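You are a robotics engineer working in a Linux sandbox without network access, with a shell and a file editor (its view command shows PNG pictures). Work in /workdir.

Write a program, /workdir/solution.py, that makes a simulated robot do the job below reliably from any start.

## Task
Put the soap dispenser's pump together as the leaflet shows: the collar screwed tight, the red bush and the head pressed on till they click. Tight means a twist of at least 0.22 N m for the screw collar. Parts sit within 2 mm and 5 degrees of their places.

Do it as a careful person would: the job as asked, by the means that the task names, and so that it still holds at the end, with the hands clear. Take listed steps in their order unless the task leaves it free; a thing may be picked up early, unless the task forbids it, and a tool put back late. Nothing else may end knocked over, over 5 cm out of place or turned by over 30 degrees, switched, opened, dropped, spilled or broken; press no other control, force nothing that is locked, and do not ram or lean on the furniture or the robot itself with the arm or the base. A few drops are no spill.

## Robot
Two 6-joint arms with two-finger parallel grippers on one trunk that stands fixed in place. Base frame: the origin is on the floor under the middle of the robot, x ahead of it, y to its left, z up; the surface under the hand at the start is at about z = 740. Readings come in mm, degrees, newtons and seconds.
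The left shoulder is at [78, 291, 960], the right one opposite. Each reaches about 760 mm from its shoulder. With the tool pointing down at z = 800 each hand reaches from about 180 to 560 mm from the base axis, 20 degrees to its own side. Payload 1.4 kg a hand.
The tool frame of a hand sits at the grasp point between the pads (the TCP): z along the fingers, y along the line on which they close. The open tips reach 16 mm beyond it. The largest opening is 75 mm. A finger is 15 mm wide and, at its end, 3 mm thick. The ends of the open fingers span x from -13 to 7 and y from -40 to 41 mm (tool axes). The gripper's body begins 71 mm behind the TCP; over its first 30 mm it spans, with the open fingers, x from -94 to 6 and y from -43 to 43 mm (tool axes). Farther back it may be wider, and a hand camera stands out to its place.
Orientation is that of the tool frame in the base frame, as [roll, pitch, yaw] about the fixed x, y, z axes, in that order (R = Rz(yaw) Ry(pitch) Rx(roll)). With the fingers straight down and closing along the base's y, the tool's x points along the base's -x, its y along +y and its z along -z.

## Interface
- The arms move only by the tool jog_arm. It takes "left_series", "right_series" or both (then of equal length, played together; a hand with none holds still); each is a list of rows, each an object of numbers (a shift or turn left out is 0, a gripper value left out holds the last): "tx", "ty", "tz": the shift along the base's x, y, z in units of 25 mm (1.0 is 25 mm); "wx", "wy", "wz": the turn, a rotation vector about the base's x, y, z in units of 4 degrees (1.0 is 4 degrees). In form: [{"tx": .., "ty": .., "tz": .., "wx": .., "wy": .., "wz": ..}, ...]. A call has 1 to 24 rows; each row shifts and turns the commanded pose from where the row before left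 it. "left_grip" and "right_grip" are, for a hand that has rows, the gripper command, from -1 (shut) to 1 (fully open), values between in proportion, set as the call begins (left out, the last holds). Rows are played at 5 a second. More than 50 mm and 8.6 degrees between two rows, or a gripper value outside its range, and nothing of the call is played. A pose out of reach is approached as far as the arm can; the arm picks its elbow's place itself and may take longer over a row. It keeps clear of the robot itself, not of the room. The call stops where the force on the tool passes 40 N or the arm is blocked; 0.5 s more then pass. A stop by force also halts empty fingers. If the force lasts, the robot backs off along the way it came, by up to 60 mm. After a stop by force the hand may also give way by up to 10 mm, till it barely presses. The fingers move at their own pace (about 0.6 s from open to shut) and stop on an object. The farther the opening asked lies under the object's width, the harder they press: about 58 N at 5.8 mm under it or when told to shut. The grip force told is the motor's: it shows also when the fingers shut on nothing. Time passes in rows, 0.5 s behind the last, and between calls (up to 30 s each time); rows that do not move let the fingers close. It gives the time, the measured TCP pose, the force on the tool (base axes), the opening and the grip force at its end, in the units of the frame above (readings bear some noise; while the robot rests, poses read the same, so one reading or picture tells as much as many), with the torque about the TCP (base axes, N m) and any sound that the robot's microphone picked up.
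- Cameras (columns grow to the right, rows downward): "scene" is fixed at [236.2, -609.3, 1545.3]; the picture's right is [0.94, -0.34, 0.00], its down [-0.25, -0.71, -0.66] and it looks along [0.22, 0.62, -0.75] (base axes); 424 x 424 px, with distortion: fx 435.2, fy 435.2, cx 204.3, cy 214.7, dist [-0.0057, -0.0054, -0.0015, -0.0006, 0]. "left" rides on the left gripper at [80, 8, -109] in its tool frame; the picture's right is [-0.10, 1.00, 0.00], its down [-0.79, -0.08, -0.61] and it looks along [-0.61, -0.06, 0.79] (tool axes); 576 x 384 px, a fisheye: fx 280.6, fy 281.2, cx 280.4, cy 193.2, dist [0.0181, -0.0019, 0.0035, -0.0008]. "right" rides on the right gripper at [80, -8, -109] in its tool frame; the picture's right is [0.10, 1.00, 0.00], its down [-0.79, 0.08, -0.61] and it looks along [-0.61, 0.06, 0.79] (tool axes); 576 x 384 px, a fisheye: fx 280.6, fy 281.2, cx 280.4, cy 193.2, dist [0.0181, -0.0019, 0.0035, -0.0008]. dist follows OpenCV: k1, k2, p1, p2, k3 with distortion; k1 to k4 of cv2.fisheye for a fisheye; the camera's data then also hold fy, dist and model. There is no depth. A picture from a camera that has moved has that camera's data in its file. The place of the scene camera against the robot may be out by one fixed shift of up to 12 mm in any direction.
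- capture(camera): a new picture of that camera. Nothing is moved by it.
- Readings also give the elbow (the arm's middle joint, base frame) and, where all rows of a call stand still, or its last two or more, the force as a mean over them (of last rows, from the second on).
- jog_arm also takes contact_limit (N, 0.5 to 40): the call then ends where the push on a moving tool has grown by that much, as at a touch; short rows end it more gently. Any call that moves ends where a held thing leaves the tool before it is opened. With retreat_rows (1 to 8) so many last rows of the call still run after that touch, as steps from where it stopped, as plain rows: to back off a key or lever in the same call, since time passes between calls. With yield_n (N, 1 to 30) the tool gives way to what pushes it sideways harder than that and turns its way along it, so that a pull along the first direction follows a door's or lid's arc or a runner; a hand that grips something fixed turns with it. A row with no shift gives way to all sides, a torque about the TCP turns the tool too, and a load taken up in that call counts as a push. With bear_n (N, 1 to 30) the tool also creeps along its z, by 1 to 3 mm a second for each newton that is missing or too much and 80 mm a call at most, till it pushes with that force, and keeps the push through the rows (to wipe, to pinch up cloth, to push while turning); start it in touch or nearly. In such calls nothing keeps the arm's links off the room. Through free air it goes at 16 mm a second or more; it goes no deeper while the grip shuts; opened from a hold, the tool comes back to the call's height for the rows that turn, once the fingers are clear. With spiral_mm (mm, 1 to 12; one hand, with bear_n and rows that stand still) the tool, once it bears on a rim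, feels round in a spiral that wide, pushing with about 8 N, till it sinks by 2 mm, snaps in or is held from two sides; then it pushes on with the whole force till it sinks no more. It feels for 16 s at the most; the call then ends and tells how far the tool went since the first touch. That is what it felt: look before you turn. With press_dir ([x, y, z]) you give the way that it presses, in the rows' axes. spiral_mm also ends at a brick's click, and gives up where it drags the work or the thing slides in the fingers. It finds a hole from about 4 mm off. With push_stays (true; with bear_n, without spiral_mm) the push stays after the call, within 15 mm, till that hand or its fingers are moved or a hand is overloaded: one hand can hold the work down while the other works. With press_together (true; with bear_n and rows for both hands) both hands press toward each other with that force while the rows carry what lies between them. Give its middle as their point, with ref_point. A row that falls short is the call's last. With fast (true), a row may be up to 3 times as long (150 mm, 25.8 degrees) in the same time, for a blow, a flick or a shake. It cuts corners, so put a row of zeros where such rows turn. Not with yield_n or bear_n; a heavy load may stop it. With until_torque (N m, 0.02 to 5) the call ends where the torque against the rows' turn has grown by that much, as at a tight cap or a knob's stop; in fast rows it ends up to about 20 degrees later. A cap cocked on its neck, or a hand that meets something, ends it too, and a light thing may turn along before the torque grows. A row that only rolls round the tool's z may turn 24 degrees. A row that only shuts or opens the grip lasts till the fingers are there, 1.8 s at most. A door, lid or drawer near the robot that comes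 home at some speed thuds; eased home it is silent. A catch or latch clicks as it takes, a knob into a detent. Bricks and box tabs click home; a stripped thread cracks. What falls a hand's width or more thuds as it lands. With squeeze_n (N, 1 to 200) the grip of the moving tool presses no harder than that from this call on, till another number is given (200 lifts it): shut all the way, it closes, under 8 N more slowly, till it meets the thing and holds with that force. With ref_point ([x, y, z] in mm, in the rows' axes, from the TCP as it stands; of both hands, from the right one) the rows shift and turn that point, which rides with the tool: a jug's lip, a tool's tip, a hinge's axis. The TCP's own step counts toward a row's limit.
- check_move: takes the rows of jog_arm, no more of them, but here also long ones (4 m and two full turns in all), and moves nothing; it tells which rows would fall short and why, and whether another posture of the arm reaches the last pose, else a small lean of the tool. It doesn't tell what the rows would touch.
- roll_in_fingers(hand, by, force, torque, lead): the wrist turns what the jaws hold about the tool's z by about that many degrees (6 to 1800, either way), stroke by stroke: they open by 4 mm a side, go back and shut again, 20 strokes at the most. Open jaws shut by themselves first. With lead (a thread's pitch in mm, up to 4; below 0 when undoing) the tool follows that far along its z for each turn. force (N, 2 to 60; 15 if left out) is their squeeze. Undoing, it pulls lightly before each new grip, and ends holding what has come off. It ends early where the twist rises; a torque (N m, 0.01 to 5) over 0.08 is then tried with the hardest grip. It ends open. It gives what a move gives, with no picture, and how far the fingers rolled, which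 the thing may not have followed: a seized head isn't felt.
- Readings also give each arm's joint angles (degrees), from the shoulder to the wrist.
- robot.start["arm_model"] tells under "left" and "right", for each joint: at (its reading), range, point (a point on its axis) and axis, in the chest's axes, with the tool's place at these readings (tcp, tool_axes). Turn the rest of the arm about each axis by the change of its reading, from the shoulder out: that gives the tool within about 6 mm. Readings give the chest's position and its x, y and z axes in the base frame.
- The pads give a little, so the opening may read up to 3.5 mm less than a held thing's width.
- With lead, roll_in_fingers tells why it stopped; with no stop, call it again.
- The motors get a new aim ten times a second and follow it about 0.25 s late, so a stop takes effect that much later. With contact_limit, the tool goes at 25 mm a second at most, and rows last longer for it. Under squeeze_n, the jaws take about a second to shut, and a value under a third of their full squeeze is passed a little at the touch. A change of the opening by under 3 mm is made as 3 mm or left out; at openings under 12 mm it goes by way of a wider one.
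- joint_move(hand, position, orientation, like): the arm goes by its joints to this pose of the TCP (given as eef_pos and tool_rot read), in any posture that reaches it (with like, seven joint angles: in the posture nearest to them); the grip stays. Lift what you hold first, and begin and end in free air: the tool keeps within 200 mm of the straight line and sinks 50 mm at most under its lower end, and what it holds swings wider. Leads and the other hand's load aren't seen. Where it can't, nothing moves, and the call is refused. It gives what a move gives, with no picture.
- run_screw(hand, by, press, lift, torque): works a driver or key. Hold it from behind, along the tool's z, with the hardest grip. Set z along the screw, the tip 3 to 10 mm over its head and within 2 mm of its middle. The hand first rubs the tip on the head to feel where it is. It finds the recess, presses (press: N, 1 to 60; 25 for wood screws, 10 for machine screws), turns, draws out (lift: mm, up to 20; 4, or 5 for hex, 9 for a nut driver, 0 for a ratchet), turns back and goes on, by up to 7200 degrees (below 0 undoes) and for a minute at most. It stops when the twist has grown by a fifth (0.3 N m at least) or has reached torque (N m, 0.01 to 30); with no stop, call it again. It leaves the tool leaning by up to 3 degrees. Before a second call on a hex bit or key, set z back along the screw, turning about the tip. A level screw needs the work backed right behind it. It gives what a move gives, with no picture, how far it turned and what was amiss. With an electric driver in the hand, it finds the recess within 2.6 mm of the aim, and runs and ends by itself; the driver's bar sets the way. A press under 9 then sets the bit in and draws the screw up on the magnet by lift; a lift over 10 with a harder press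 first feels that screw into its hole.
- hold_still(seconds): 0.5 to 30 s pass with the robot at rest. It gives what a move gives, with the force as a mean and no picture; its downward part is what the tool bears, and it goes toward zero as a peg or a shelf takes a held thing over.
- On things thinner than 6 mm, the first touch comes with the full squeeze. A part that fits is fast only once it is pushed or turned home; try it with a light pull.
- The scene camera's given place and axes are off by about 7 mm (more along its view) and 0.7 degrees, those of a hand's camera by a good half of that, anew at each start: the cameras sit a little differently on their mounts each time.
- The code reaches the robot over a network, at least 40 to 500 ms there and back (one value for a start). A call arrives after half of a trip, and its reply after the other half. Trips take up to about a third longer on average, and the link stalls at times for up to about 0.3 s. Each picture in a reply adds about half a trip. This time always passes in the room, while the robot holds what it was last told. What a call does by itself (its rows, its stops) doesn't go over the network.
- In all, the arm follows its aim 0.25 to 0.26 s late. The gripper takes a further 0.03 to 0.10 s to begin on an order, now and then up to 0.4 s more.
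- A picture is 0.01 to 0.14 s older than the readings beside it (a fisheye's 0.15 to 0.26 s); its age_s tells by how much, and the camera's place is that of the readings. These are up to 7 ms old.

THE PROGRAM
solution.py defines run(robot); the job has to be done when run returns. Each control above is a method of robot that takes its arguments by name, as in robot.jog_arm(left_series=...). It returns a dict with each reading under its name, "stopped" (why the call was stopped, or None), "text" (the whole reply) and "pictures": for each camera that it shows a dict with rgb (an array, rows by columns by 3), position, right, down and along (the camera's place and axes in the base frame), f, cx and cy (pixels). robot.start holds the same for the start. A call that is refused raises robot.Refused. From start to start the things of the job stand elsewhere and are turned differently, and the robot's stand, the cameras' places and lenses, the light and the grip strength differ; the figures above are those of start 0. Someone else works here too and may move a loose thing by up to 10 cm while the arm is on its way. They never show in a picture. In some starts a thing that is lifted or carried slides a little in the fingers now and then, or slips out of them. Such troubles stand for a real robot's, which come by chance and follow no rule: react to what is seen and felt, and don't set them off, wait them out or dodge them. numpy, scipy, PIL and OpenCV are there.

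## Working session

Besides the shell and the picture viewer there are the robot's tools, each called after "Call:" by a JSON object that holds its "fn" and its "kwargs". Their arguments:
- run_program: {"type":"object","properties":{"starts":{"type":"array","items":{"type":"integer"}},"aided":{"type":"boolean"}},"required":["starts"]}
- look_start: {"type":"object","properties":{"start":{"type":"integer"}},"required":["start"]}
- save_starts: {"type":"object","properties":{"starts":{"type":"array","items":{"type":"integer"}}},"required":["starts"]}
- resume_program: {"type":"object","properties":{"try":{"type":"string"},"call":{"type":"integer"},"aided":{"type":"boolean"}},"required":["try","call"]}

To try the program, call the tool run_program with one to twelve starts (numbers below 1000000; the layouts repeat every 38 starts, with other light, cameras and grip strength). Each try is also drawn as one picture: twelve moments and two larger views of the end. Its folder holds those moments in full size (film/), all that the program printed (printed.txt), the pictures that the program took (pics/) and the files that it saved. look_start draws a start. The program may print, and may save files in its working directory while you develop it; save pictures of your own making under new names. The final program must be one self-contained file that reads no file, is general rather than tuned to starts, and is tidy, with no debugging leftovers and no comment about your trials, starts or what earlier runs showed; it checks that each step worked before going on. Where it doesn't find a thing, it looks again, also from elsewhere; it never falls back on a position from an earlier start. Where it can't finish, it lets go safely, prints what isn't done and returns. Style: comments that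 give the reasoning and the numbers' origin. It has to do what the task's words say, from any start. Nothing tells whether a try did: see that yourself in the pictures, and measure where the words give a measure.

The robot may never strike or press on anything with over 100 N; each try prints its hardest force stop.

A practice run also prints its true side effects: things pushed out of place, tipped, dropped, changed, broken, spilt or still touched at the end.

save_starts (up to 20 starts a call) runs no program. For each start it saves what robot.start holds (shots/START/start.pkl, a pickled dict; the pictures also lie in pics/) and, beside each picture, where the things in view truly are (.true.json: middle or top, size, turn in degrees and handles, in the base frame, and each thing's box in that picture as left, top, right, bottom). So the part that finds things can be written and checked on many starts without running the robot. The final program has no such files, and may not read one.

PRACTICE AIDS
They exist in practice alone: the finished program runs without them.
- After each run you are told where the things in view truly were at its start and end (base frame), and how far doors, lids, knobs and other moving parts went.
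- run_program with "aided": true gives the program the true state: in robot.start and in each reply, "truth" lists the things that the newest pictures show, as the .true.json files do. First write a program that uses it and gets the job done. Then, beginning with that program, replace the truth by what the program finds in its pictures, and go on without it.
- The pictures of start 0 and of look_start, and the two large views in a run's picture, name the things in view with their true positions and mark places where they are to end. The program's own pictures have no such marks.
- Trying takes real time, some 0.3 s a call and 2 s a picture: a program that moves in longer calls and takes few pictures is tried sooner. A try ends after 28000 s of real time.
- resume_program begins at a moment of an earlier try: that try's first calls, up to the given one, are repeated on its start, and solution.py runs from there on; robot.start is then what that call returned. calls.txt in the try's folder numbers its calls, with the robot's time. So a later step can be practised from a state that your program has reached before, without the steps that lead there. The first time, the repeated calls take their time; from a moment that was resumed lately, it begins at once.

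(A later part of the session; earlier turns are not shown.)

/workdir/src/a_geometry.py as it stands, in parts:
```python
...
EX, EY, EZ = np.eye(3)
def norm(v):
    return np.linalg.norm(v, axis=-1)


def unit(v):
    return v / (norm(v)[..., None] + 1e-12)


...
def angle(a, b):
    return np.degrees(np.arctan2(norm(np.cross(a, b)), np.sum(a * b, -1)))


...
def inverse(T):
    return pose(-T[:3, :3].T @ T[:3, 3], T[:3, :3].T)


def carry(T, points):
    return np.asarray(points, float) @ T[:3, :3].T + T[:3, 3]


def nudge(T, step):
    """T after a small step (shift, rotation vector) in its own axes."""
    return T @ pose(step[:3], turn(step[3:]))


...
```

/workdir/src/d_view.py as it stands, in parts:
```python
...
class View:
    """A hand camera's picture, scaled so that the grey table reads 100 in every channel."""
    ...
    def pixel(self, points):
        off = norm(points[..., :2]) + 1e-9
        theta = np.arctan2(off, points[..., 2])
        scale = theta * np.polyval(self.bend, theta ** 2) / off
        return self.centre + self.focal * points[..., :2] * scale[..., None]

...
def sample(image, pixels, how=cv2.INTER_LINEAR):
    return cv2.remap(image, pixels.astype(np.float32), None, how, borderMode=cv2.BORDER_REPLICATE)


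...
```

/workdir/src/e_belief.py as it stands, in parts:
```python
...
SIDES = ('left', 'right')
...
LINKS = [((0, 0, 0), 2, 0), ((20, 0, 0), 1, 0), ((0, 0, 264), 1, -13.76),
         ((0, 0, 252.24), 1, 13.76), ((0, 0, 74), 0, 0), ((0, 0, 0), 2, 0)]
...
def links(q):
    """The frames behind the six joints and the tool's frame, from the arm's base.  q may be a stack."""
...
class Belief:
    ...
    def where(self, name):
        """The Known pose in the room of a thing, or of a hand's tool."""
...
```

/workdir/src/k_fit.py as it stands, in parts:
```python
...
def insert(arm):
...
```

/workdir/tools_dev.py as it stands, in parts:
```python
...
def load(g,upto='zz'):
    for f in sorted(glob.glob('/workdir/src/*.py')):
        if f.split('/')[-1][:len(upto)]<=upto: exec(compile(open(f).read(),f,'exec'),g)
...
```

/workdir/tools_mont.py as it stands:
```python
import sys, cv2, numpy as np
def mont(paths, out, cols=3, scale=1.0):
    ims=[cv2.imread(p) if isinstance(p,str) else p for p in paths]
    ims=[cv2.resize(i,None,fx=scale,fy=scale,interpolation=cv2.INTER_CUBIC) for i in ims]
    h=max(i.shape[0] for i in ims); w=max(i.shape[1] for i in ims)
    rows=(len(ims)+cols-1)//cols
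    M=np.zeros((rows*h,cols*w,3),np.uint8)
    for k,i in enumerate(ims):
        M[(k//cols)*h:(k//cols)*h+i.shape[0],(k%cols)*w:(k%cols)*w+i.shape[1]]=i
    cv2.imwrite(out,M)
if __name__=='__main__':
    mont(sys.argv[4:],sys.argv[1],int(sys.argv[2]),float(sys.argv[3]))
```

```bash
cd /workdir; cat dev_hooks.py dev_setup.py exp2.py build.py lg.sh ovm.py tools_fake.py tools_dev.py tools_truth.py rep.py; ls runs; ls pics
```

```text
# ---------------------------------------------------------------- development hooks
import os, pickle, time, sys
np.set_printoptions(suppress=True, linewidth=200, precision=2)
LOG = open('log.txt', 'w', buffering=1)
def log(*a): print(*a, file=LOG)
NAMES={'soap dispenser':'bottle','seal ring':'ring','pump barrel':'barrel','dip tube':'tube','valve ball':'ball','pump spring':'spring','pump piston':'piston','guide bush':'bush','screw collar':'collar','pump head':'head','leaflet':'leaflet'}
def tname(t): return NAMES.get(t['name']) or {320:'long',256:'short'}.get(int(t['size'][0]),t['name'])
HALF=dict(bottle=71,ring=5,barrel=40,tube=35,ball=6,spring=18,piston=33.5,bush=7.5,collar=11.4,head=13,long=37,short=31,leaflet=133)
def tpose(t):
    n=tname(t); T=pose([*t['centre'][:2],t['foot_top_z'][0]],turn(t['yaw']*EZ))
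    if n=='head': T=T@pose([0,13,0],turn(-90*EZ))
    if n=='leaflet': T=T@pose([0,-96,0],turn(90*EZ))
    return T
class Spy:
    def __init__(s,robot): s.robot=robot; s.start=robot.start; s.Refused=robot.Refused; s.calls=0; s.truth={}; s.pics=0; s.t0=time.time(); s.take(robot.start)
    def take(s,r):
        for t in r.get('truth') or []: s.truth[tname(t)]=t
    def __getattr__(s,n):
        def call(**k):
            r=getattr(s.robot,n)(**k); s.calls+=1; s.take(r)
            if n=='capture': s.pics+=1; s.last_pic=r['pictures'][k['camera']]
            elif r.get('stopped') or r.get('sound') or 'click' in r['text'] or n!='jog_arm': log('   !',s.calls,n,r.get('stopped'),'|',' / '.join(l for l in r['text'].split('\n') if not l.startswith(('left_','right_','chest','t:','truth')))[:400])
            return r
        return call
SPY=[None]; SHOTS=[]
def picture(view,marks,tag,crop=25,size=420):
    im=(255*np.clip(view.rgb[:,:,::-1]/200,0,1)**.75).astype(np.uint8); lo=np.zeros(2,int)
    marks=[m for m in marks if len(m[0])]
    if crop is not None and marks:
        U=np.vstack([m[0] for m in marks if m[2]] or [m[0] for m in marks]); lo=np.maximum(U.min(0)-crop,0).astype(int); hi=(U.max(0)+crop).astype(int); im=im[lo[1]:hi[1],lo[0]:hi[0]]
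    z=size/max(im.shape[:2]); im=cv2.resize(im,None,fx=z,fy=z,interpolation=cv2.INTER_CUBIC)
    for U,c,_ in marks:
        for u in (U-lo+.5)*z-.5: cv2.circle(im,(int(round(u[0])),int(round(u[1]))),0,c,-1)
    im=np.ascontiguousarray(im[::-1,::-1]); cv2.putText(im,tag,(2,12),cv2.FONT_HERSHEY_SIMPLEX,.42,(0,255,255),1,cv2.LINE_AA)
    os.makedirs('ov',exist_ok=True); cv2.imwrite('ov/%03d.jpg'%SPY[0].pics,im,[cv2.IMWRITE_JPEG_QUALITY,92])
_fit_thing=fit_thing; _look=look; MARKS=[]
def fit_thing(arm,view,name,noise=0.0):
    seen,f=_fit_thing(arm,view,name,noise); ok=f.count>0
    log('      fit',name+'*'*(np.ndim(noise)>0),f.count,'share %.2f surprise %.1f'%(f.share,f.surprise),gap(seen.T,f.T))
    if ok:
        u=f.outline.project(f.T)[0]; main=name not in('long','short','leaflet','bottle')
        MARKS.extend([(u[f.found>.5],(0,255,0),main),(u[f.found<=.5],(0,0,255),main)])
    return seen,f
def look(arm,names,view=None):
    view=view or arm.photo(); MARKS.clear(); b=arm.belief
    log('   look #%d'%SPY[0].pics,arm.side,'call',SPY[0].calls)
    r=_look(arm,names,view); picture(view,MARKS,'%d %s %s'%(SPY[0].pics,arm.side,','.join(names)))
    pickle.dump(dict(pic=SPY[0].last_pic,grey=arm.grey,side=arm.side,names=names,camera=b.camera(arm.side).T,things={n:b.at(n) for n in SHAPES if n in b.values},tools={a.side:(a.tool,a.opening) for a in (arm,arm.other)},truth=dict(SPY[0].truth)),open('ov/%03d.pkl'%SPY[0].pics,'wb'))
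    return r
def compare(b,names):
    for n in names:
        t=SPY[0].truth.get(n)
        if t and n in b.values:
            T=b.at(n); log('      %-7s belief'%n,carry(T,[13*(n=='head'),0,HALF[n]]),'tilt %.1f'%angle(T[:3,2],EZ),'sd',np.sqrt(np.diag(b.doubt(b.where(n))))[:3],'truth',t['centre'],t['tilt'],t['foot_top_z'])

_play=Arm.play; FL=open('forces.txt','w',buffering=1)
def play(self,aims,opening=None,**o):
    r=_play(self,aims,opening,**o)
    if not r: print(self.side,*np.r_[self.aim,self.q,self.bias,self.force,self.reply[self.side+'_moment']].round(3),file=FL)
    return r
Arm.play=play

def setup(robot):
    robot=SPY[0]=Spy(robot); b=Belief(SHAPES); arms={s:Arm(s,robot,b) for s in SIDES}
    arms['left'].other,arms['right'].other=arms['right'],arms['left']
    for s,a in arms.items():
        a.grey=table_grey(robot.start['pictures'][s]); f=learn_mount(a,View(robot.start['pictures'][s],a.grey)); log('mount',f.count,f.share,f.surprise)
    def from_truth():
        for n,t in robot.truth.items():
            if n in SHAPES and n not in b.values and t['tilt']<3: b.put(n,tpose(t),spread(.6,.6,.1,.1,.1,.5) if n not in('piston','tube') else spread(.6,.6,.3,1,1,1))
    from_truth()
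    for s,a in arms.items(): travel(a,HOME[s])
    for s,a in arms.items():
        k=1 if s=='left' else -1
        for p,hd,pt in (((300,300,1010),0,15),((330,130,990),-40,25),((400,430,980),-50,20)):
            travel(a,a.motors_for(pose([p[0],k*p[1],p[2]],hand_turn(k*hd,pt)))); v=a.photo(); from_truth(); learn_mount(a,v)
            look(a,[n for n in('long','short','bottle','collar','ring','bush','head','ball','barrel') if n in b.values],v)
        travel(a,HOME[s])
    return robot,b,list(arms.values())
def station(b):
    G=np.array([(x,y,TABLE+6) for x in range(300,401,10) for y in range(-100,101,10)],float)
    db=np.min([SHAPES[n][0].distance(carry(inverse(b.at(n)),G)) for n in('long','short')],0)
    dp=np.min([norm(G[:,:2]-b.at(n)[:2,3]) for n in SEATS if n in b.values],0)
    cost=norm((G[:,:2]-[350,0])*[1,1.3])+3*np.maximum(0,85-dp)+2*np.maximum(0,60-db)+1e3*(db<40)
    return G[cost.argmin(),:2]
import traceback
def guarded(f):
    def run(robot):
        try: f(robot)
        except Exception: log(traceback.format_exc()); print('FAILED',traceback.format_exc()[-200:])
        log('time',time.time()-SPY[0].t0,'calls',SPY[0].calls,'cpu',time.process_time())
    return run

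def resync(b,n):
    t=SPY[0].truth[n]
    if norm(carry(b.at(n),[13*(n=='head'),0,HALF[n]])-t['centre'])>8 and t['tilt']<3: log('MOVED',n); b.put(n,tpose(t),spread(.6,.6,.1,.1,.1,.5)); return True
def pick2(arms,n):
    try: return pick(arms,n)
    except Trouble as e:
        log('TROUBLE',e); b=arms[0].belief
        if 'not where' not in str(e) or not resync(b,n): raise
        return pick(arms,n)
@guarded
def run(robot):
    robot,b,arms=setup(robot)
    spot=station(b); arm=pick2(arms,'bottle'); set_down(arm,spot); compare(b,['bottle'])
    for n in ('ring','barrel','tube','ball','spring','piston'):
        arm=pick2(arms,n); insert(arm); seat(arm); compare(b,[n,'bottle'])
import sys,glob
s=''.join(open(f).read() for f in sorted(glob.glob('/workdir/src/*.py')))
for f in sys.argv[1:]: s+=open(f).read()
open('/workdir/solution.py','w').write(s); compile(s,'solution.py','exec'); print(len(s.split('\n')),'lines')
#!/bin/bash
# lg.sh run start frompattern
sed -n "/$3/,\$p" /workdir/runs/$1*_start$2/log.txt | grep -v "share 0.00\|fit long\|fit short" | sed 's/\[ */[/; s/  */ /g' | awk '/look #/{printf "\n%s%s", $2, substr($3,1,1); next} /^ fit/{printf " %s %s %s s%s;", $2,$3,$5,$7; next} {printf "\n%s", $0}' | cut -c1-200; echo
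import sys,glob
from tools_mont import mont
d=sorted(glob.glob('/workdir/runs/%s*/ov'%sys.argv[1]))[-1]; a,b=int(sys.argv[2]),int(sys.argv[3])
fs=[f for f in sorted(glob.glob(d+'/*.jpg')) if a<=int(f[-7:-4])<=b]
mont(fs,'/workdir/tmp/m.png',int(sys.argv[4]) if len(sys.argv)>4 else 4,float(sys.argv[5]) if len(sys.argv)>5 else .8)
"kinematic stand-in, exec after load()"
from tools_truth import truth
from scipy.spatial.transform import Rotation as Rot
import time
class Fake:
    def __init__(s):
        s.q={k:HOME[k].copy() for k in SIDES}; s.T={k:links(s.q[k])[6] for k in SIDES}; s.w={k:75. for k in SIDES}; s.start=s.read(); s.calls=0; s.rows=0; s.stop=0
    def read(s):
        r={'stopped':None,'text':''}
        for k in SIDES:
            q=s.q[k]; m=1 if k=='right' else -1; F=links(q)
            r[k+'_joint angles']=[m*q[0],q[1],0,q[2],q[3],90+m*q[4],m*q[5]]; r[k+'_eef_pos']=F[6,:3,3]+SHOULDERS[k]; r[k+'_elbow']=F[2,:3,3]+SHOULDERS[k]
            r[k+'_tool_rot']=Rot.from_matrix(F[6,:3,:3]).as_euler('xyz',True); r[k+'_grip_width']=s.w[k]; r[k+'_wrist_force']=[0,0,0]; r[k+'_grasp_force']=0
        return r
    def jog_arm(s,**o):
        s.calls+=1
        for k in SIDES:
            for row in o.get(k+'_series',[]):
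                s.rows+=1; T=s.T[k]; s.T[k]=pose(T[:3,3]+25*np.array([row['tx'],row['ty'],row['tz']]),turn(4*np.array([row['wx'],row['wy'],row['wz']]))@T[:3,:3])
                q=joints_for(s.T[k])
                if not np.isnan(q).any(): s.q[k]=np.clip(s.q[k],q-DEAD_BAND,q+DEAD_BAND)
            if k+'_grip' in o: s.w[k]=max((o[k+'_grip']+1)*37.5,s.stop if o[k+'_grip']<=-.99 else 0)
        return s.read()
def fake_world(layout):
    robot=Fake(); b=Belief(SHAPES); arms=[Arm(k,robot,b) for k in SIDES]; arms[0].other,arms[1].other=arms[1],arms[0]
    for t in truth(layout).values():
        n=tname(t)
        if n in SHAPES and t['tilt']<3:
            T=pose([*t['centre'][:2],t['foot_top_z'][0]],turn(t['yaw']*EZ))
            if n=='head': T=T@pose([0,13,0],turn(-90*EZ))
            if n=='leaflet': T=T@pose([0,-96,0],turn(90*EZ))
            b.put(n,T,spread(.5,.5,.1,.1,.1,.5))
    return robot,b,arms
import sys, glob, types, pickle, numpy as np, cv2
def source(upto='zz'):
    return ''.join(open(f).read() for f in sorted(glob.glob('/workdir/src/*.py')) if f.split('/')[-1][:len(upto)]<=upto)
def load(g,upto='zz'):
    for f in sorted(glob.glob('/workdir/src/*.py')):
        if f.split('/')[-1][:len(upto)]<=upto: exec(compile(open(f).read(),f,'exec'),g)
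np.set_printoptions(suppress=True,linewidth=200,precision=2)
NAMES={'soap dispenser':'bottle','seal ring':'ring','pump barrel':'barrel','dip tube':'tube','valve ball':'ball','pump spring':'spring','pump piston':'piston','guide bush':'bush','screw collar':'collar','pump head':'head','leaflet':'leaflet'}
def tname(t): return NAMES.get(t['name']) or {320:'long',256:'short'}.get(int(t['size'][0]),t['name'])
HEIGHT=dict(bottle=142,ring=10,barrel=80,tube=70,ball=12,spring=36,piston=67,bush=15,collar=23,head=26,long=74,short=62,leaflet=265)
def tpose(t):
    "upright things only"
    a=np.radians(t['yaw']); T=np.eye(4); T[:2,:2]=[[np.cos(a),-np.sin(a)],[np.sin(a),np.cos(a)]]
    T[:3,3]=[*t['centre'][:2],t['foot_top_z'][0]]
    if tname(t)=='head': T[:3,3]+=T[:3,1]*13; T[:3,:2]=np.c_[-T[:3,1],T[:3,0]]
    if tname(t)=='barrel': T[:3,3]-=T[:3,0]*1
    return T
def campose(pic):
    U,_,V=np.linalg.svd(np.c_[pic['right'],pic['down'],pic['along']]); T=np.eye(4); T[:3,:3]=U@V; T[:3,3]=pic['position']; return T
def show(view,marks,zoom=3,crop=None,gamma=.7,rot=True):
    "marks: list of (pixels,colour)"
    im=(255*np.clip(view.rgb[:,:,::-1]/220,0,1)**gamma).astype(np.uint8); lo=np.zeros(2,int)
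    if crop is not None:
        U=np.vstack([m[0] for m in marks]); lo=np.maximum(U.min(0)-crop,0).astype(int); hi=(U.max(0)+crop).astype(int); im=im[lo[1]:hi[1],lo[0]:hi[0]]
    if zoom>20: zoom=max(1,zoom/max(im.shape[:2]))
    im=cv2.resize(im,None,fx=zoom,fy=zoom,interpolation=cv2.INTER_CUBIC)
    for U,c in marks:
        for u in (U-lo+.5)*zoom-.5: cv2.circle(im,(int(round(u[0])),int(round(u[1]))),1 if zoom>2.5 else 0,c,-1)
    return cv2.rotate(im,cv2.ROTATE_180) if rot else im
def grey_of(pic,View):
    v=View(pic,[100,100,100]); C=campose(pic)
    g=np.array([(x,y,740.) for x in range(220,660,8) for y in range(-450,450,8)]); u=v.pixel((g-C[:3,3])@C[:3,:3]); u=u[v.shows(u)&(u[:,1]<150+np.abs(u[:,0]-280)*.4)].astype(int)
    c=v.rgb[u[:,1],u[:,0]]; m=np.median(c,0)
    for _ in range(3):
        r=np.log((c+1)/(m+1)); ok=(np.ptp(r,axis=1)<.12)&(abs(r.mean(1))<.4); m=np.median(c[ok],0)
    return m
import json
def truth(s):
    T={}
    for c in ['scene','left','right']:
        for t in json.load(open(f'/workdir/shots/{s}/pics/000_{c}.true.json'))['things']:
            n=t['name']
            if n=='drying board': n='board%d'%t['size'][0]
            T[n]=t
    return T
def rep(f,a,b):
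    s=open('/workdir/'+f).read(); assert s.count(a)>=1,(f,a); open('/workdir/'+f,'w').write(s.replace(a,b))
def cut(f,a,b,new):
    "replace from marker a up to (not including) marker b (None: the end)"
    s=open('/workdir/'+f).read(); i=s.index(a); j=len(s) if b is None else s.index(b,i+1); open('/workdir/'+f,'w').write(s[:i]+new+s[j:])
002_start1
004_start4
005_start4
006_start4
007_start4
007_start7
008_start7
009_start16
009_start4
009_start8
010_start16
011_start8
012_start4
013_start4
014_start4
015_start4
015_start8
016_start16
016_start4
017_start16
017_start4
018_start16
018_start4
```

View /workdir/start0/pics/000_scene.png

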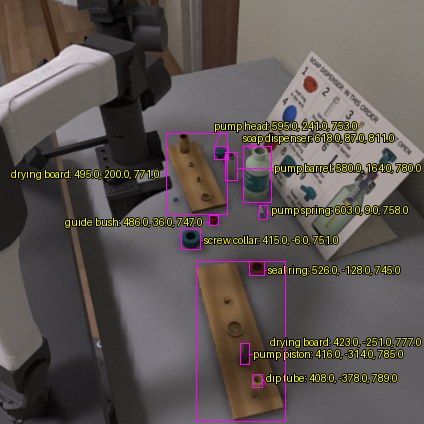

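View /workdir/start0/pics/000_left.png

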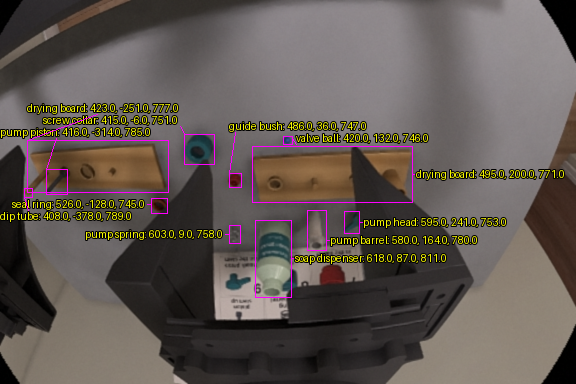

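```bash
cd /workdir; ls runs/018_start16 runs/018_start16/film; ./lg.sh 018 16 "^pick bottle" | head -150
```

```text
runs/018_start16:
calls.txt
film
film.png
forces.txt
log.txt
ov
pics
printed.txt
solution.py

runs/018_start16/film:
00_0s.png
01_18s.png
02_38s.png
03_56s.png
04_76s.png
05_94s.png
06_112s.png
07_135s.png
08_162s.png
09_194s.png
10_233s.png
11_269s.png

pick bottle left opening 46 pitch 30
#7l bottle 336 0.75 s1.3; bottle* 337 0.78 s0.6;
#8l bottle 449 0.81 s1.2;
#9l bottle 452 0.81 s0.8;
 at grip True [-0.71 0.29 0.48 0.06 -0.52 0.43]
 shut 32.7 34.6
#10l bottle 453 0.77 s0.7;
 in hand [0.1 2.15 -1.07 0.67 0.2 -0.76] 32.7
 force [-1.7 2.3 -2.8] [-0.1 -0.44 -0.22 -0.49 -0.09 -0.06]
#11l bottle 453 0.78 s0.7;
 down [307.85 -7.93 741.45] [-1.2 1.4 5.6]
#12l bottle 326 0.78 s2.9;
 bottle belief [307.53 -6.86 811.06] tilt 0.1 sd [0.73 0.67 0.1 ] truth [308.0, -6.0, 811.0] 0 [740.0, 882.0]
pick ring right opening 46.8 pitch 10
#13r ring 197 0.96 s2.1; bottle 258 0.79 s3.7;
#14r ring 213 0.97 s1.6; bottle 238 0.72 s1.9; bottle* 238 0.72 s1.1;
#15r ring 235 0.97 s1.8;
 at grip True [-0.53 0.09 -0.32 -0.07 -0. 2.12]
 shut 25.1 1.0
#16r ring 199 0.98 s3.5;
 in hand [-1.46 0.16 1.67 0.68 0.47 151.57] 25.1
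#17l ring 56 0.86 s1.0; bottle 307 0.83 s2.2;
#18r ring 199 0.93 s0.9; bottle 426 0.81 s1.6;
#19l ring 60 0.94 s0.4; bottle 286 0.82 s1.3;
#20r ring 199 0.94 s1.1; bottle 400 0.80 s0.8;
 lined up True [0.07 0.2 2.43] tilt 0.6 sd [0.3 0.42 0.26 0.28 0.15 2.54]
 dipped [-0.49 -0.57 -1.49] [-1.4 -1.5 -0.3]
 lower [-0.06 0.36 0.11] [1.6 1.4 1.3]
 in [-0.06 0.36 0.11] [1.6 1.4 1.3]
#21l ring 35 0.71 s0.4; ring* 37 0.75 s0.5; bottle 262 0.74 s1.3; bottle* 259 0.76 s1.2;
#22l ring 95 0.97 s1.1; bottle 254 0.78 s0.8;
#23r ring 200 0.99 s1.7; bottle 337 0.72 s1.3; bottle* 350 0.73 s1.9;
 seated [-0.47 -0.55 135.96] tilt 0.4
 ring belief [307.14 -5.94 881.29] tilt 0.4 sd [0.33 0.31 0.16] truth [307.0, -6.0, 881.0] 0 [876.0, 886.0]
 bottle belief [307.68 -6.59 811.33] tilt 0.1 sd [0.3 0.25 0.09] truth [308.0, -6.0, 811.0] 0 [740.0, 882.0]
pick barrel left opening 45.5 pitch 10
#24l barrel 271 0.93 s0.8;
#25l barrel 301 0.85 s0.9;
#26l barrel 316 0.88 s1.2;
 at grip True [0.43 -0.53 -0.5 -0.08 0.5 -0.33]
 shut 31.2 15.4
#27l barrel 313 0.90 s3.1;
 in hand [-0.04 0.11 0.68 0.8 -0.03 0.45] 31.2
#28r barrel 137 0.86 s1.4; ring 103 0.96 s3.7; bottle 245 0.78 s1.2;
#29l barrel 314 0.79 s0.4; ring 115 0.88 s3.0; bottle 307 0.70 s2.2; bottle* 308 0.70 s0.4;
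#30r barrel 138 0.89 s1.5; ring 88 0.93 s1.1; bottle 245 0.79 s1.1;
#31l barrel 315 0.79 s0.8; ring 107 0.88 s1.3; bottle 315 0.71 s1.9; bottle* 312 0.73 s0.4;
 lined up True [0.35 -0.48 3.54] tilt 0.1 sd [0.4 0.22 0.17 0.17 0.16 6.34]
 dipped [-0.03 0.04 -2.14] [-4. 3.4 -1.8]
 lower [0.24 -0.32 51.75] [ 2.6 -3.5 1.7]
 lower [-0.47 0.44 38.48] [ 1.9 -3.5 0.2]
 lower [-0.12 0.1 22.86] [ 2.5 -2.5 0.6]
 lower [-0.04 0.01 5.12] [ 1.5 -0.5 1.1]
 lower [-0.09 0.05 0.2 ] [-0.6 0. 2.2]
 in [-0.09 0.05 0.2 ] [-0.6 0. 2.2]
#32r barrel 31 0.51 s2.6; barrel* 107 0.12 s2.4; bottle 241 0.80 s2.2;
#33r barrel 143 0.95 s2.2; bottle 241 0.81 s2.0;
#34l barrel 223 0.93 s2.5; bottle 344 0.72 s1.4; bottle* 344 0.72 s1.2;
 seated [-0.21 0.25 77.6 ] tilt 0.7
 barrel belief [308.31 -6.74 857.95] tilt 0.7 sd [0.4 0.4 0.16] truth [308.0, -7.0, 858.0] 0 [818.0, 898.0]
 bottle belief [307.69 -6.54 811.36] tilt 0.1 sd [0.3 0.25 0.09] truth [308.0, -6.0, 811.0] 0 [740.0, 882.0]
pick tube right opening 30 pitch 10
#35r tube 107 0.97 s0.9;
#36r tube 117 0.96 s1.0;
#37r tube 123 0.92 s0.6;
 at grip True [-0.51 0.09 -0.57 0.28 -0.02 0.43]
 shut 14.8 15.3
#38r tube 161 0.92 s2.7;
 in hand [-0.33 1.49 0.96 0.44 0.04 -0.51] 14.8
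#39l tube 100 0.96 s2.7; barrel 134 0.93 s2.2; bottle 217 0.79 s0.7;
#40r tube 162 0.89 s1.6; barrel 185 0.95 s2.3; bottle 278 0.74 s0.8; bottle* 278 0.71 s0.5;
#41l tube 101 0.96 s1.4; barrel 140 0.94 s0.4; bottle 220 0.75 s0.7;
#42r tube 163 0.91 s1.2; barrel 191 0.94 s1.1; bottle 284 0.70 s0.8; bottle* 281 0.70 s0.5;
 lined up True [-0.04 0.03 2.08] tilt 0.6 sd [0.43 0.34 0.26 0.18 0.18 6.36]
 dipped [-0.63 -0.77 -1.55] [-1.2 -1.9 -0.8]
#43l tube 25 0.76 s0.6; barrel 127 0.86 s1.6; bottle 217 0.77 s2.0;
#44r tube 117 0.90 s0.8; barrel 193 0.94 s1.7; bottle 330 0.71 s1.1; bottle* 337 0.73 s0.8;
#45l tube 20 0.70 s1.2; tube* 20 0.75 s0.7; barrel 124 0.87 s1.3; bottle 218 0.79 s1.6;
#46r tube 114 0.86 s0.5; barrel 190 0.90 s1.2; bottle 336 0.71 s1.3; bottle* 338 0.73 s2.7;
 lined up True [0.41 0.55 2.17] tilt 0.1 sd [0.39 0.26 0.17 0.15 0.14 6.36]
 dipped [-0.78 -0.97 -1.57] [-1. -2.1 0.6]
 in [-0.78 -0.97 0.43] [-1. -2.1 0.6]
#47l bottle 218 0.79 s1.8;
#48l bottle 215 0.78 s1.9;
#49r bottle 335 0.69 s5.3; bottle* 336 0.69 s2.1;
 seated [0.13 0.82 22.3 ] tilt 0.7
 tube belief [308. -6.74 797.63] tilt 0.7 sd [0.82 0.84 1.51] truth [309.0, -7.0, 799.0] 0 [764.0, 834.0]
 bottle belief [307.14 -6.52 811.33] tilt 0.7 sd [0.7 0.68 0.21] truth [308.0, -6.0, 811.0] 0 [740.0, 882.0]
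pick ball left opening 26 pitch 10
#50l ball 29 1.00 s1.6;
#51l ball 34 0.97 s2.2;
#52l ball 33 1.00 s2.1;
 at grip True [-0.3 0.63 0.24 -0.31 -0.24 0.01]
 shut 11.0 9.4
#53l ball 27 0.85 s0.8;
 in hand [-0.25 -0.04 -0.06 0.02 -0.13 -0.03] 11.0
#54r barrel 144 0.92 s1.1; bottle 218 0.81 s2.1;
#55l ball 27 0.96 s0.4; barrel 189 0.85 s2.2; bottle 336 0.67 s4.0; bottle* 344 0.66 s2.3;
#56r barrel 126 0.89 s1.9; bottle 212 0.82 s1.6;
#57l ball 29 0.93 s1.3; barrel 190 0.81 s0.9; bottle 328 0.68 s1.0; bottle* 334 0.70 s1.2;
 lined up True [0.39 -0.6 2.85] tilt 0.4 sd [0.42 0.39 0.43 1.02 1.46 6.87]
 dipped [0.81 -1.1 2.49] [0. 0.3 1.1]
 lower [-0.56 -0.21 0.27] [ 1.5 -2.4 2.7]
 in [-0.56 -0.21 0.27] [ 1.5 -2.4 2.7]
#58r bottle 213 0.81 s1.5;
#59r bottle 213 0.79 s1.5;
#60l bottle 332 0.73 s1.4; bottle* 324 0.72 s0.9;
 seated [0.32 0.96 89.3 ] tilt 0.1
 ball belief [307.87 -6.41 835.52] tilt 0.1 sd [0.66 0.66 1.51] truth [307.0, -7.0, 835.0] 8 [828.0, 842.0]
 bottle belief [307.04 -5.91 811.21] tilt 0.1 sd [0.49 0.49 0.2 ] truth [308.0, -6.0, 811.0] 0 [740.0, 882.0]
pick spring right opening 31 pitch 10
#61r spring 67 0.87 s1.4;
#62r spring 79 0.75 s1.2; spring* 79 0.75 s0.6;
#63r spring 86 0.88 s1.8;
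 at grip True [-0.11 -0.07 -0.45 0.26 0.32 -0.71]
 shut 16.0 6.9
#64r spring 87 0.63 s2.2; spring* 65 0.38 s3.4;
 in hand [-1.21 0.48 0.93 -0.43 1.84 0.76] 16.0
#65l spring 43 0.49 s4.4; spring* 45 0.51 s1.9; barrel 126 0.91 s1.6; bottle 212 0.77 s1.8;
#66r spring 86 0.29 s2.0; spring* 74 0.14 s2.0; barrel 196 0.97 s2.8; bottle 329 0.73 s2.4; bottle* 333 0.73 s3.6;
Traceback (most recent call last):
 File "solution.py", line 1504, in run
 try: f(robot)
 ~^^^^^^^
 File "solution.py", line 1523, in run
 arm=pick2(arms,n); insert(arm); seat(arm); compare(b,[n,'bottle'])
 ~~~~~~^^^^^
 File "solution.py", line 1397, in insert
 enter(arm, R, host, rim, min(3, rim - free))
 ~~~~~^^^^^^^^^^^^^^^^^^^^^^^^^^^^^^^^^^^^^^^
 File "solution.py", line 1361, in enter
 raise Trouble('the %s and the %s are not both in sight' % (name, host))
<run_path>.Trouble: the spring and the barrel are not both in sight

time 161.4693202972412 calls 184 cpu 31.48453578
```

```bash
cd /workdir; export OMP_NUM_THREADS=1; cat > tmp/kfit.py <<'E'
import sys; sys.path.insert(0,'/workdir')
from tools_dev import *; load(globals())
for run in ('018_start16','018_start4'):
  L=[l.split() for l in open('/workdir/runs/%s/forces.txt'%run)][:200]
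  for side in SIDES:
    D=np.array([l[1:] for l in L if l[0]==side],float)
    aim,q,bias,F,M=D[:,:6],D[:,6:12],D[:,12:18],D[:,18:21],D[:,21:24]
    tau=[]
    for k in range(len(D)):
        fr=links(q[k]); p=fr[6,:3,3]
        t=[]
        for j in range(6):
            ax=fr[j,:3,LINKS[j][1]]; t.append(ax@(np.cross((p-fr[j,:3,3])/1000,F[k])+M[k]))
        tau.append(t)
    tau=np.array(tau); e=aim-q
    print(run,side,len(D))
    for j in range(6):
        A=np.c_[e[:,j],np.ones(len(e))]; c,res,_,_=np.linalg.lstsq(A,-tau[:,j],rcond=None)
        print('  j',j,'K Nm/deg %.3f  off %.3f  rms %.3f  sd tau %.3f'%(c[0],c[1],np.std(A@c+tau[:,j]),tau[:,j].std()), 'K Nm/rad %.1f'%(c[0]*57.3))
E
python3 tmp/kfit.py; head -30 runs/018_start16/calls.txt; cat runs/018_start16/printed.txt | tail -30
```

```text
018_start16 left 60
  j 0 K Nm/deg 0.197  off -0.021  rms 0.230  sd tau 0.232 K Nm/rad 11.3
  j 1 K Nm/deg 0.241  off -0.035  rms 0.662  sd tau 0.680 K Nm/rad 13.8
  j 2 K Nm/deg 1.052  off 0.202  rms 0.626  sd tau 0.887 K Nm/rad 60.3
  j 3 K Nm/deg -0.015  off -0.007  rms 0.583  sd tau 0.583 K Nm/rad -0.8
  j 4 K Nm/deg 0.007  off 0.004  rms 0.098  sd tau 0.098 K Nm/rad 0.4
  j 5 K Nm/deg 0.060  off -0.008  rms 0.046  sd tau 0.049 K Nm/rad 3.5
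018_start16 right 55
  j 0 K Nm/deg 0.341  off -0.002  rms 0.199  sd tau 0.205 K Nm/rad 19.5
  j 1 K Nm/deg 0.177  off 0.040  rms 0.348  sd tau 0.362 K Nm/rad 10.2
  j 2 K Nm/deg 0.902  off 0.033  rms 0.596  sd tau 0.693 K Nm/rad 51.7
  j 3 K Nm/deg -0.109  off 0.014  rms 0.541  sd tau 0.542 K Nm/rad -6.2
  j 4 K Nm/deg -0.000  off 0.003  rms 0.093  sd tau 0.093 K Nm/rad -0.0
  j 5 K Nm/deg 0.106  off -0.001  rms 0.043  sd tau 0.050 K Nm/rad 6.1
018_start4 left 6
  j 0 K Nm/deg -0.120  off -0.111  rms 0.218  sd tau 0.221 K Nm/rad -6.9
  j 1 K Nm/deg -0.132  off -0.023  rms 0.052  sd tau 0.092 K Nm/rad -7.6
  j 2 K Nm/deg 0.690  off -0.028  rms 0.276  sd tau 0.605 K Nm/rad 39.5
  j 3 K Nm/deg -0.761  off -0.043  rms 0.327  sd tau 0.499 K Nm/rad -43.6
  j 4 K Nm/deg 0.048  off 0.045  rms 0.126  sd tau 0.127 K Nm/rad 2.8
  j 5 K Nm/deg 0.084  off 0.021  rms 0.104  sd tau 0.110 K Nm/rad 4.8
018_start4 right 194
  j 0 K Nm/deg 0.178  off 0.006  rms 0.182  sd tau 0.183 K Nm/rad 10.2
  j 1 K Nm/deg 0.973  off 0.224  rms 0.440  sd tau 0.568 K Nm/rad 55.7
  j 2 K Nm/deg 0.879  off -0.009  rms 0.556  sd tau 0.637 K Nm/rad 50.3
  j 3 K Nm/deg -0.009  off -0.112  rms 0.355  sd tau 0.355 K Nm/rad -0.5
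  j 4 K Nm/deg -0.035  off 0.005  rms 0.075  sd tau 0.075 K Nm/rad -2.0
  j 5 K Nm/deg 0.061  off -0.000  rms 0.033  sd tau 0.034 K Nm/rad 3.5
1 2.7 s jog_arm
2 4.4 s jog_arm
3 5.7 s jog_arm
4 5.9 s capture
5 9.3 s jog_arm
6 9.5 s capture
7 13.3 s jog_arm
8 13.5 s capture
9 17.2 s jog_arm
10 18.5 s jog_arm
11 18.7 s capture
12 21.9 s jog_arm
13 22.1 s capture
14 25.7 s jog_arm
15 25.9 s capture
16 29.1 s jog_arm
17 33.2 s jog_arm
18 33.4 s capture
19 35.3 s jog_arm
20 35.5 s capture
21 36.9 s jog_arm
22 37.1 s capture
23 38.4 s jog_arm
24 39.5 s jog_arm
25 40.6 s jog_arm
26 42.9 s jog_arm
27 44.6 s jog_arm
28 44.8 s capture
29 48.9 s jog_arm
30 49.1 s capture
FAILED ^^^^^^^^^^^^^
  File "solution.py", line 1361, in enter
    raise Trouble('the %s and the %s are not both in sight' % (name, host))
<run_path>.Trouble: the spring and the barrel are not both in sight
```

```bash
cd /workdir; export OMP_NUM_THREADS=1; cat zoom.py; cat > tmp/z1.py <<'E'
import sys; sys.path.insert(0,'/workdir')
from tools_dev import *; load(globals())
ims=[]
for n in (61,62,63,64,65,66):
    d=pickle.load(open('/workdir/runs/018_start16/ov/%03d.pkl'%n,'rb')); v=View(d['pic'],d['grey'])
    T=inverse(d['camera'])@d['things']['spring']; u=v.pixel(carry(T,[0,0,18])).astype(int)
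    im=(255*np.clip(v.rgb[:,:,::-1]/220,0,1)**.7).astype(np.uint8)
    im=cv2.copyMakeBorder(im,60,60,60,60,0)[u[1]+10:u[1]+110,u[0]+10:u[0]+110]
    ims.append(cv2.resize(im,None,fx=4.5,fy=4.5,interpolation=cv2.INTER_CUBIC)[::-1,::-1])
cv2.imwrite('/workdir/tmp/m.png',np.vstack([np.hstack(ims[:3]),np.hstack(ims[3:])]))
E
python3 tmp/z1.py
```

```text
import sys,glob,pickle
from tools_dev import *; load(globals(),'h')
from tools_mont import mont
def zoomed(f,name,refit=True,size=640,marks=True):
    d=pickle.load(open(f,'rb')); v=View(d['pic'],d['grey']); T=inverse(d['camera'])@d['things'][name]
    o=Outline(v,SHAPES[name],T,(),3.)
    if refit:
        ft=Fit(v,SHAPES[name],T,spread(1,1,1,1,1,1)); T=ft.T; o=Outline(v,SHAPES[name],T,(),3.)
    u=o.project(T)[0]; lo=np.maximum(u.min(0)-10,0).astype(int); hi=(u.max(0)+10).astype(int)
    g=v.rgb[lo[1]:hi[1],lo[0]:hi[0],::-1]; a,b=np.percentile(g,[1,99.7]); im=(255*np.clip((g-a)/(b-a),0,1)).astype(np.uint8); z=size/max(im.shape[:2])
    im=cv2.resize(im,None,fx=z,fy=z,interpolation=cv2.INTER_CUBIC)
    if marks:
        for p in (u-lo+.5)*z-.5: cv2.circle(im,(int(round(p[0])),int(round(p[1]))),1,(0,0,255),-1)
    return np.ascontiguousarray(im[::-1,::-1])
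if __name__=='__main__':
    d=sorted(glob.glob('/workdir/runs/%s*/ov'%sys.argv[1]))[-1]
    mont([zoomed(d+'/%03d.pkl'%int(k),sys.argv[2],marks=not k.startswith('0')) for k in sys.argv[3:]],'/workdir/tmp/m.png',4)
```

View /workdir/tmp/m.png

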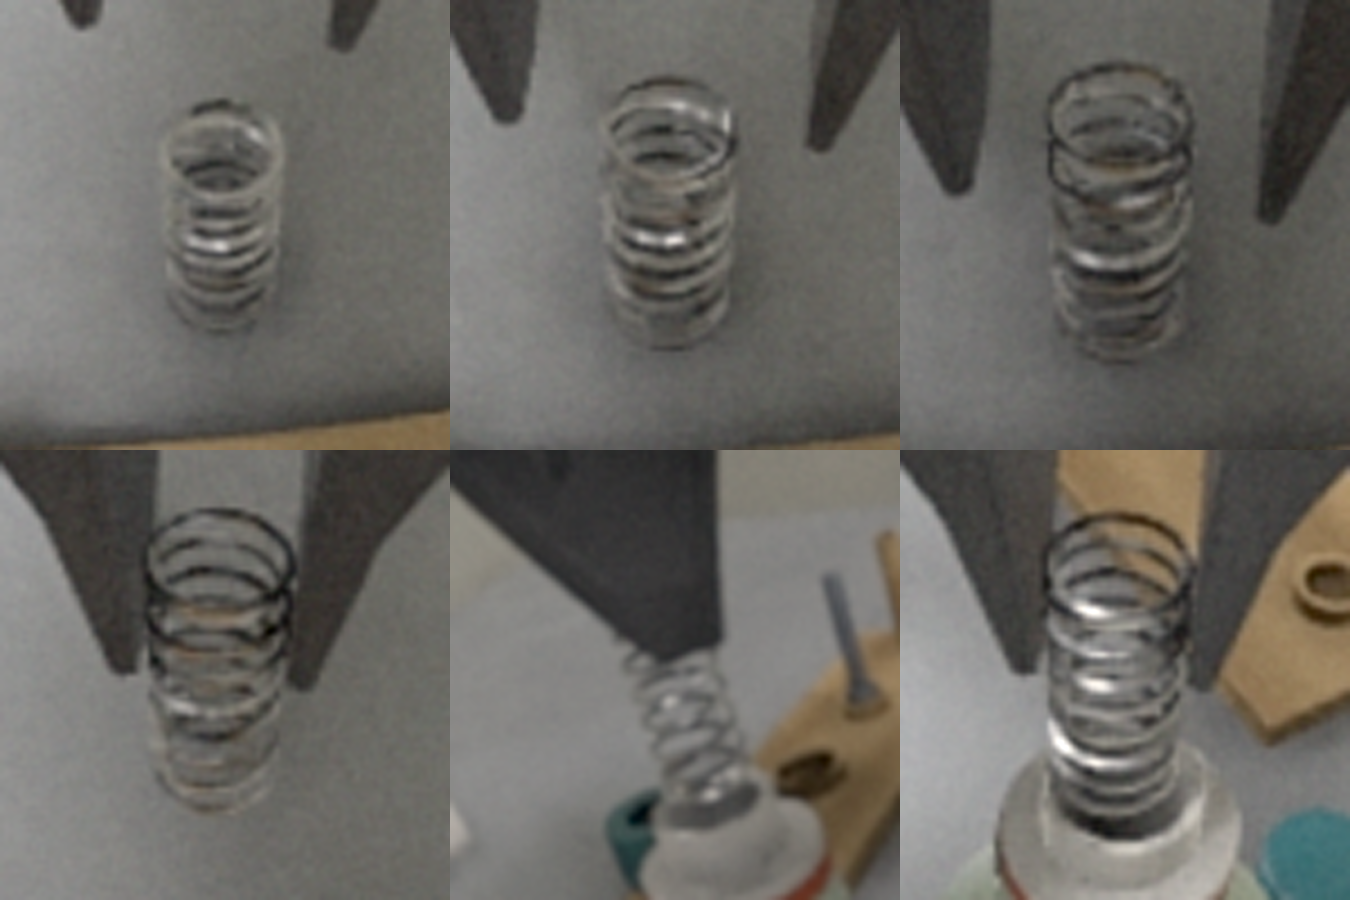

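```bash
cd /workdir; export OMP_NUM_THREADS=1; cat > tmp/z2.py <<'E'
import sys; sys.path.insert(0,'/workdir')
from tools_dev import *; load(globals())
for f in sorted(glob.glob('/workdir/runs/*/ov/*.pkl')):
    d=pickle.load(open(f,'rb'))
    if 'spring' in d['names']:
        T=inverse(d['camera'])@d['things']['spring']; print(f[14:],d['side'],'%.0f'%norm(carry(T,[0,0,18])),'%.0f'%angle(T[:3,2],-carry(T,[0,0,18])))
E
python3 tmp/z2.py
```

```text
018_start16/ov/061.pkl right 176 32
018_start16/ov/062.pkl right 157 37
018_start16/ov/063.pkl right 147 40
018_start16/ov/064.pkl right 145 40
018_start16/ov/065.pkl left 212 71
018_start16/ov/066.pkl right 145 40
```

```bash
cd /workdir; export OMP_NUM_THREADS=1; cat > tmp/z3.py <<'E'
import sys; sys.path.insert(0,'/workdir')
from tools_dev import *; load(globals())
from scipy.optimize import minimize
V=[]
for n in (61,62,63,64,65,66):
    d=pickle.load(open('/workdir/runs/018_start16/ov/%03d.pkl'%n,'rb')); v=View(d['pic'],d['grey'])
    T=inverse(d['camera'])@d['things']['spring']; V.append((v,T,cv2.GaussianBlur(v.light,(0,0),.6)))
def wire(R,pitch,phase,hand,z0=.7,z1=35.3):
    z=np.linspace(z0,z1,420); a=hand*2*np.pi*(z-18)/pitch+phase
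    P=np.c_[R*np.cos(a),R*np.sin(a),z]; D=np.gradient(P,axis=0)
    a=np.linspace(0,2*np.pi,60,endpoint=False); C=np.c_[R*np.cos(a),R*np.sin(a),0*a]; E=np.c_[-np.sin(a),np.cos(a),0*a]
    return np.vstack([P,C+z0*EZ,C+z1*EZ]),np.vstack([unit(D),E,E])
def score(v,T,L,P,D):
    u=v.pixel(carry(T,P)); t=unit(v.pixel(carry(T,P+.01*D))-u); n=t[:,::-1]*[1,-1]; w=1.2+1.0*280/norm(T[:3,3])*.7
    s=lambda k: sum(sample(L,(u+k*n+j*t)[None],cv2.INTER_CUBIC)[0] for j in (-1,0,1))/3
    c=s(0); a,b=c-s(w),c-s(-w); r=np.where(a*b>0,np.minimum(abs(a),abs(b)),0)
    return np.mean(r/(r+6))
res=[]
for hand in (1,-1):
  for pitch in np.arange(4,6.6,.1):
    best=max((sum(score(*V[k],*wire(7.6,pitch,ph,hand)) for k in (1,2,3,5)),ph) for ph in np.arange(0,6.28,.4))
    res.append((best[0],hand,pitch,best[1]))
res.sort(reverse=True); print(np.array(res[:12]))
def full(x,hand):
    return -sum(score(V[k][0],nudge(V[k][1],np.r_[x[5+3*k:8+3*k],0,0,0]),V[k][2],*wire(x[0],x[1],x[2],hand,x[3],x[4])) for k in range(6))+.01*np.sum(x[5:]**2)
out=[]
for s,hand,pitch,ph in res[:5]:
    r=minimize(full,np.r_[7.6,pitch,ph,.7,35.3,np.zeros(18)],args=(hand,),method='Powell',options=dict(xtol=.02,ftol=1e-3)); print(hand,r.fun,r.x); out.append((r.fun,hand,r.x))
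_,hand,x=min(out,key=lambda o:o[0]); ims=[]
for k,(v,T,L) in enumerate(V):
    T=nudge(T,np.r_[x[5+3*k:8+3*k],0,0,0]); u=v.pixel(carry(T,[0,0,18])).astype(int); lo=u-50
    im=(255*np.clip(v.rgb[:,:,::-1]/220,0,1)**.7).astype(np.uint8)[lo[1]:lo[1]+100,lo[0]:lo[0]+100]; im=cv2.resize(im,None,fx=4.5,fy=4.5,interpolation=cv2.INTER_CUBIC)
    for p in (v.pixel(carry(T,wire(x[0],x[1],x[2],hand,x[3],x[4])[0][::2]))-lo+.5)*4.5-.5: cv2.circle(im,(int(round(p[0])),int(round(p[1]))),1,(0,0,255),-1)
    ims.append(im[::-1,::-1])
cv2.imwrite('/workdir/tmp/m.png',np.vstack([np.hstack(ims[:3]),np.hstack(ims[3:])]))
E
python3 tmp/z3.py
```

```text
[[ 1.5   1.    5.    3.6 ]
 [ 1.5   1.    6.5   0.8 ]
 [ 1.49  1.    4.9   3.6 ]
 [ 1.49  1.    4.4   3.6 ]
 [ 1.49  1.    4.5   3.6 ]
 [ 1.49  1.    4.6   4.  ]
 [ 1.49  1.    5.1   4.  ]
 [ 1.48  1.    4.8   3.6 ]
 [ 1.48  1.    6.4   0.8 ]
 [ 1.48  1.    4.7   3.6 ]
 [ 1.47  1.    6.3   0.4 ]
 [ 1.47 -1.    4.8   1.2 ]]
1 -2.177606484426329 [ 7.33  4.82  4.07  0.25 35.13  0.05  0.15 -0.    0.01  0.12 -0.03 -0.13  0.22  0.11 -0.86  0.18  0.02 -0.08 -0.47 -0.23 -0.38 -0.17 -0.18]
1 -2.088592340512018 [ 7.42  6.85  0.99  0.46 34.6  -0.25  0.34  0.37 -0.08 -0.15 -0.02 -0.17  0.18 -0.04 -0.1  -0.33  0.18 -0.43 -0.27 -0.19 -0.25 -0.27 -0.03]
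1 -2.178691025255924 [ 7.32  4.81  4.07  0.13 35.23  0.07  0.12  0.06  0.06  0.08  0.02 -0.19  0.22  0.01 -0.72  0.05  0.11 -0.23 -0.53 -0.14 -0.31 -0.27 -0.07]
1 -2.1775189685699363 [ 7.43  4.73  3.63  0.46 35.06 -0.05  0.1   0.01  0.08  0.1  -0.01 -0.19  0.31  0.12 -0.76  0.16 -0.11 -0.15 -0.26 -0.75 -0.25 -0.4  -0.09]
1 -2.1121731011374245 [ 7.47  4.88  3.74  0.08 34.69 -0.01  0.04  0.   -0.08 -0.04  0.04 -0.21  0.34  0.1  -0.21 -0.14 -0.05 -0.03 -0.22 -0.41 -0.03 -0.02 -0.01]
```

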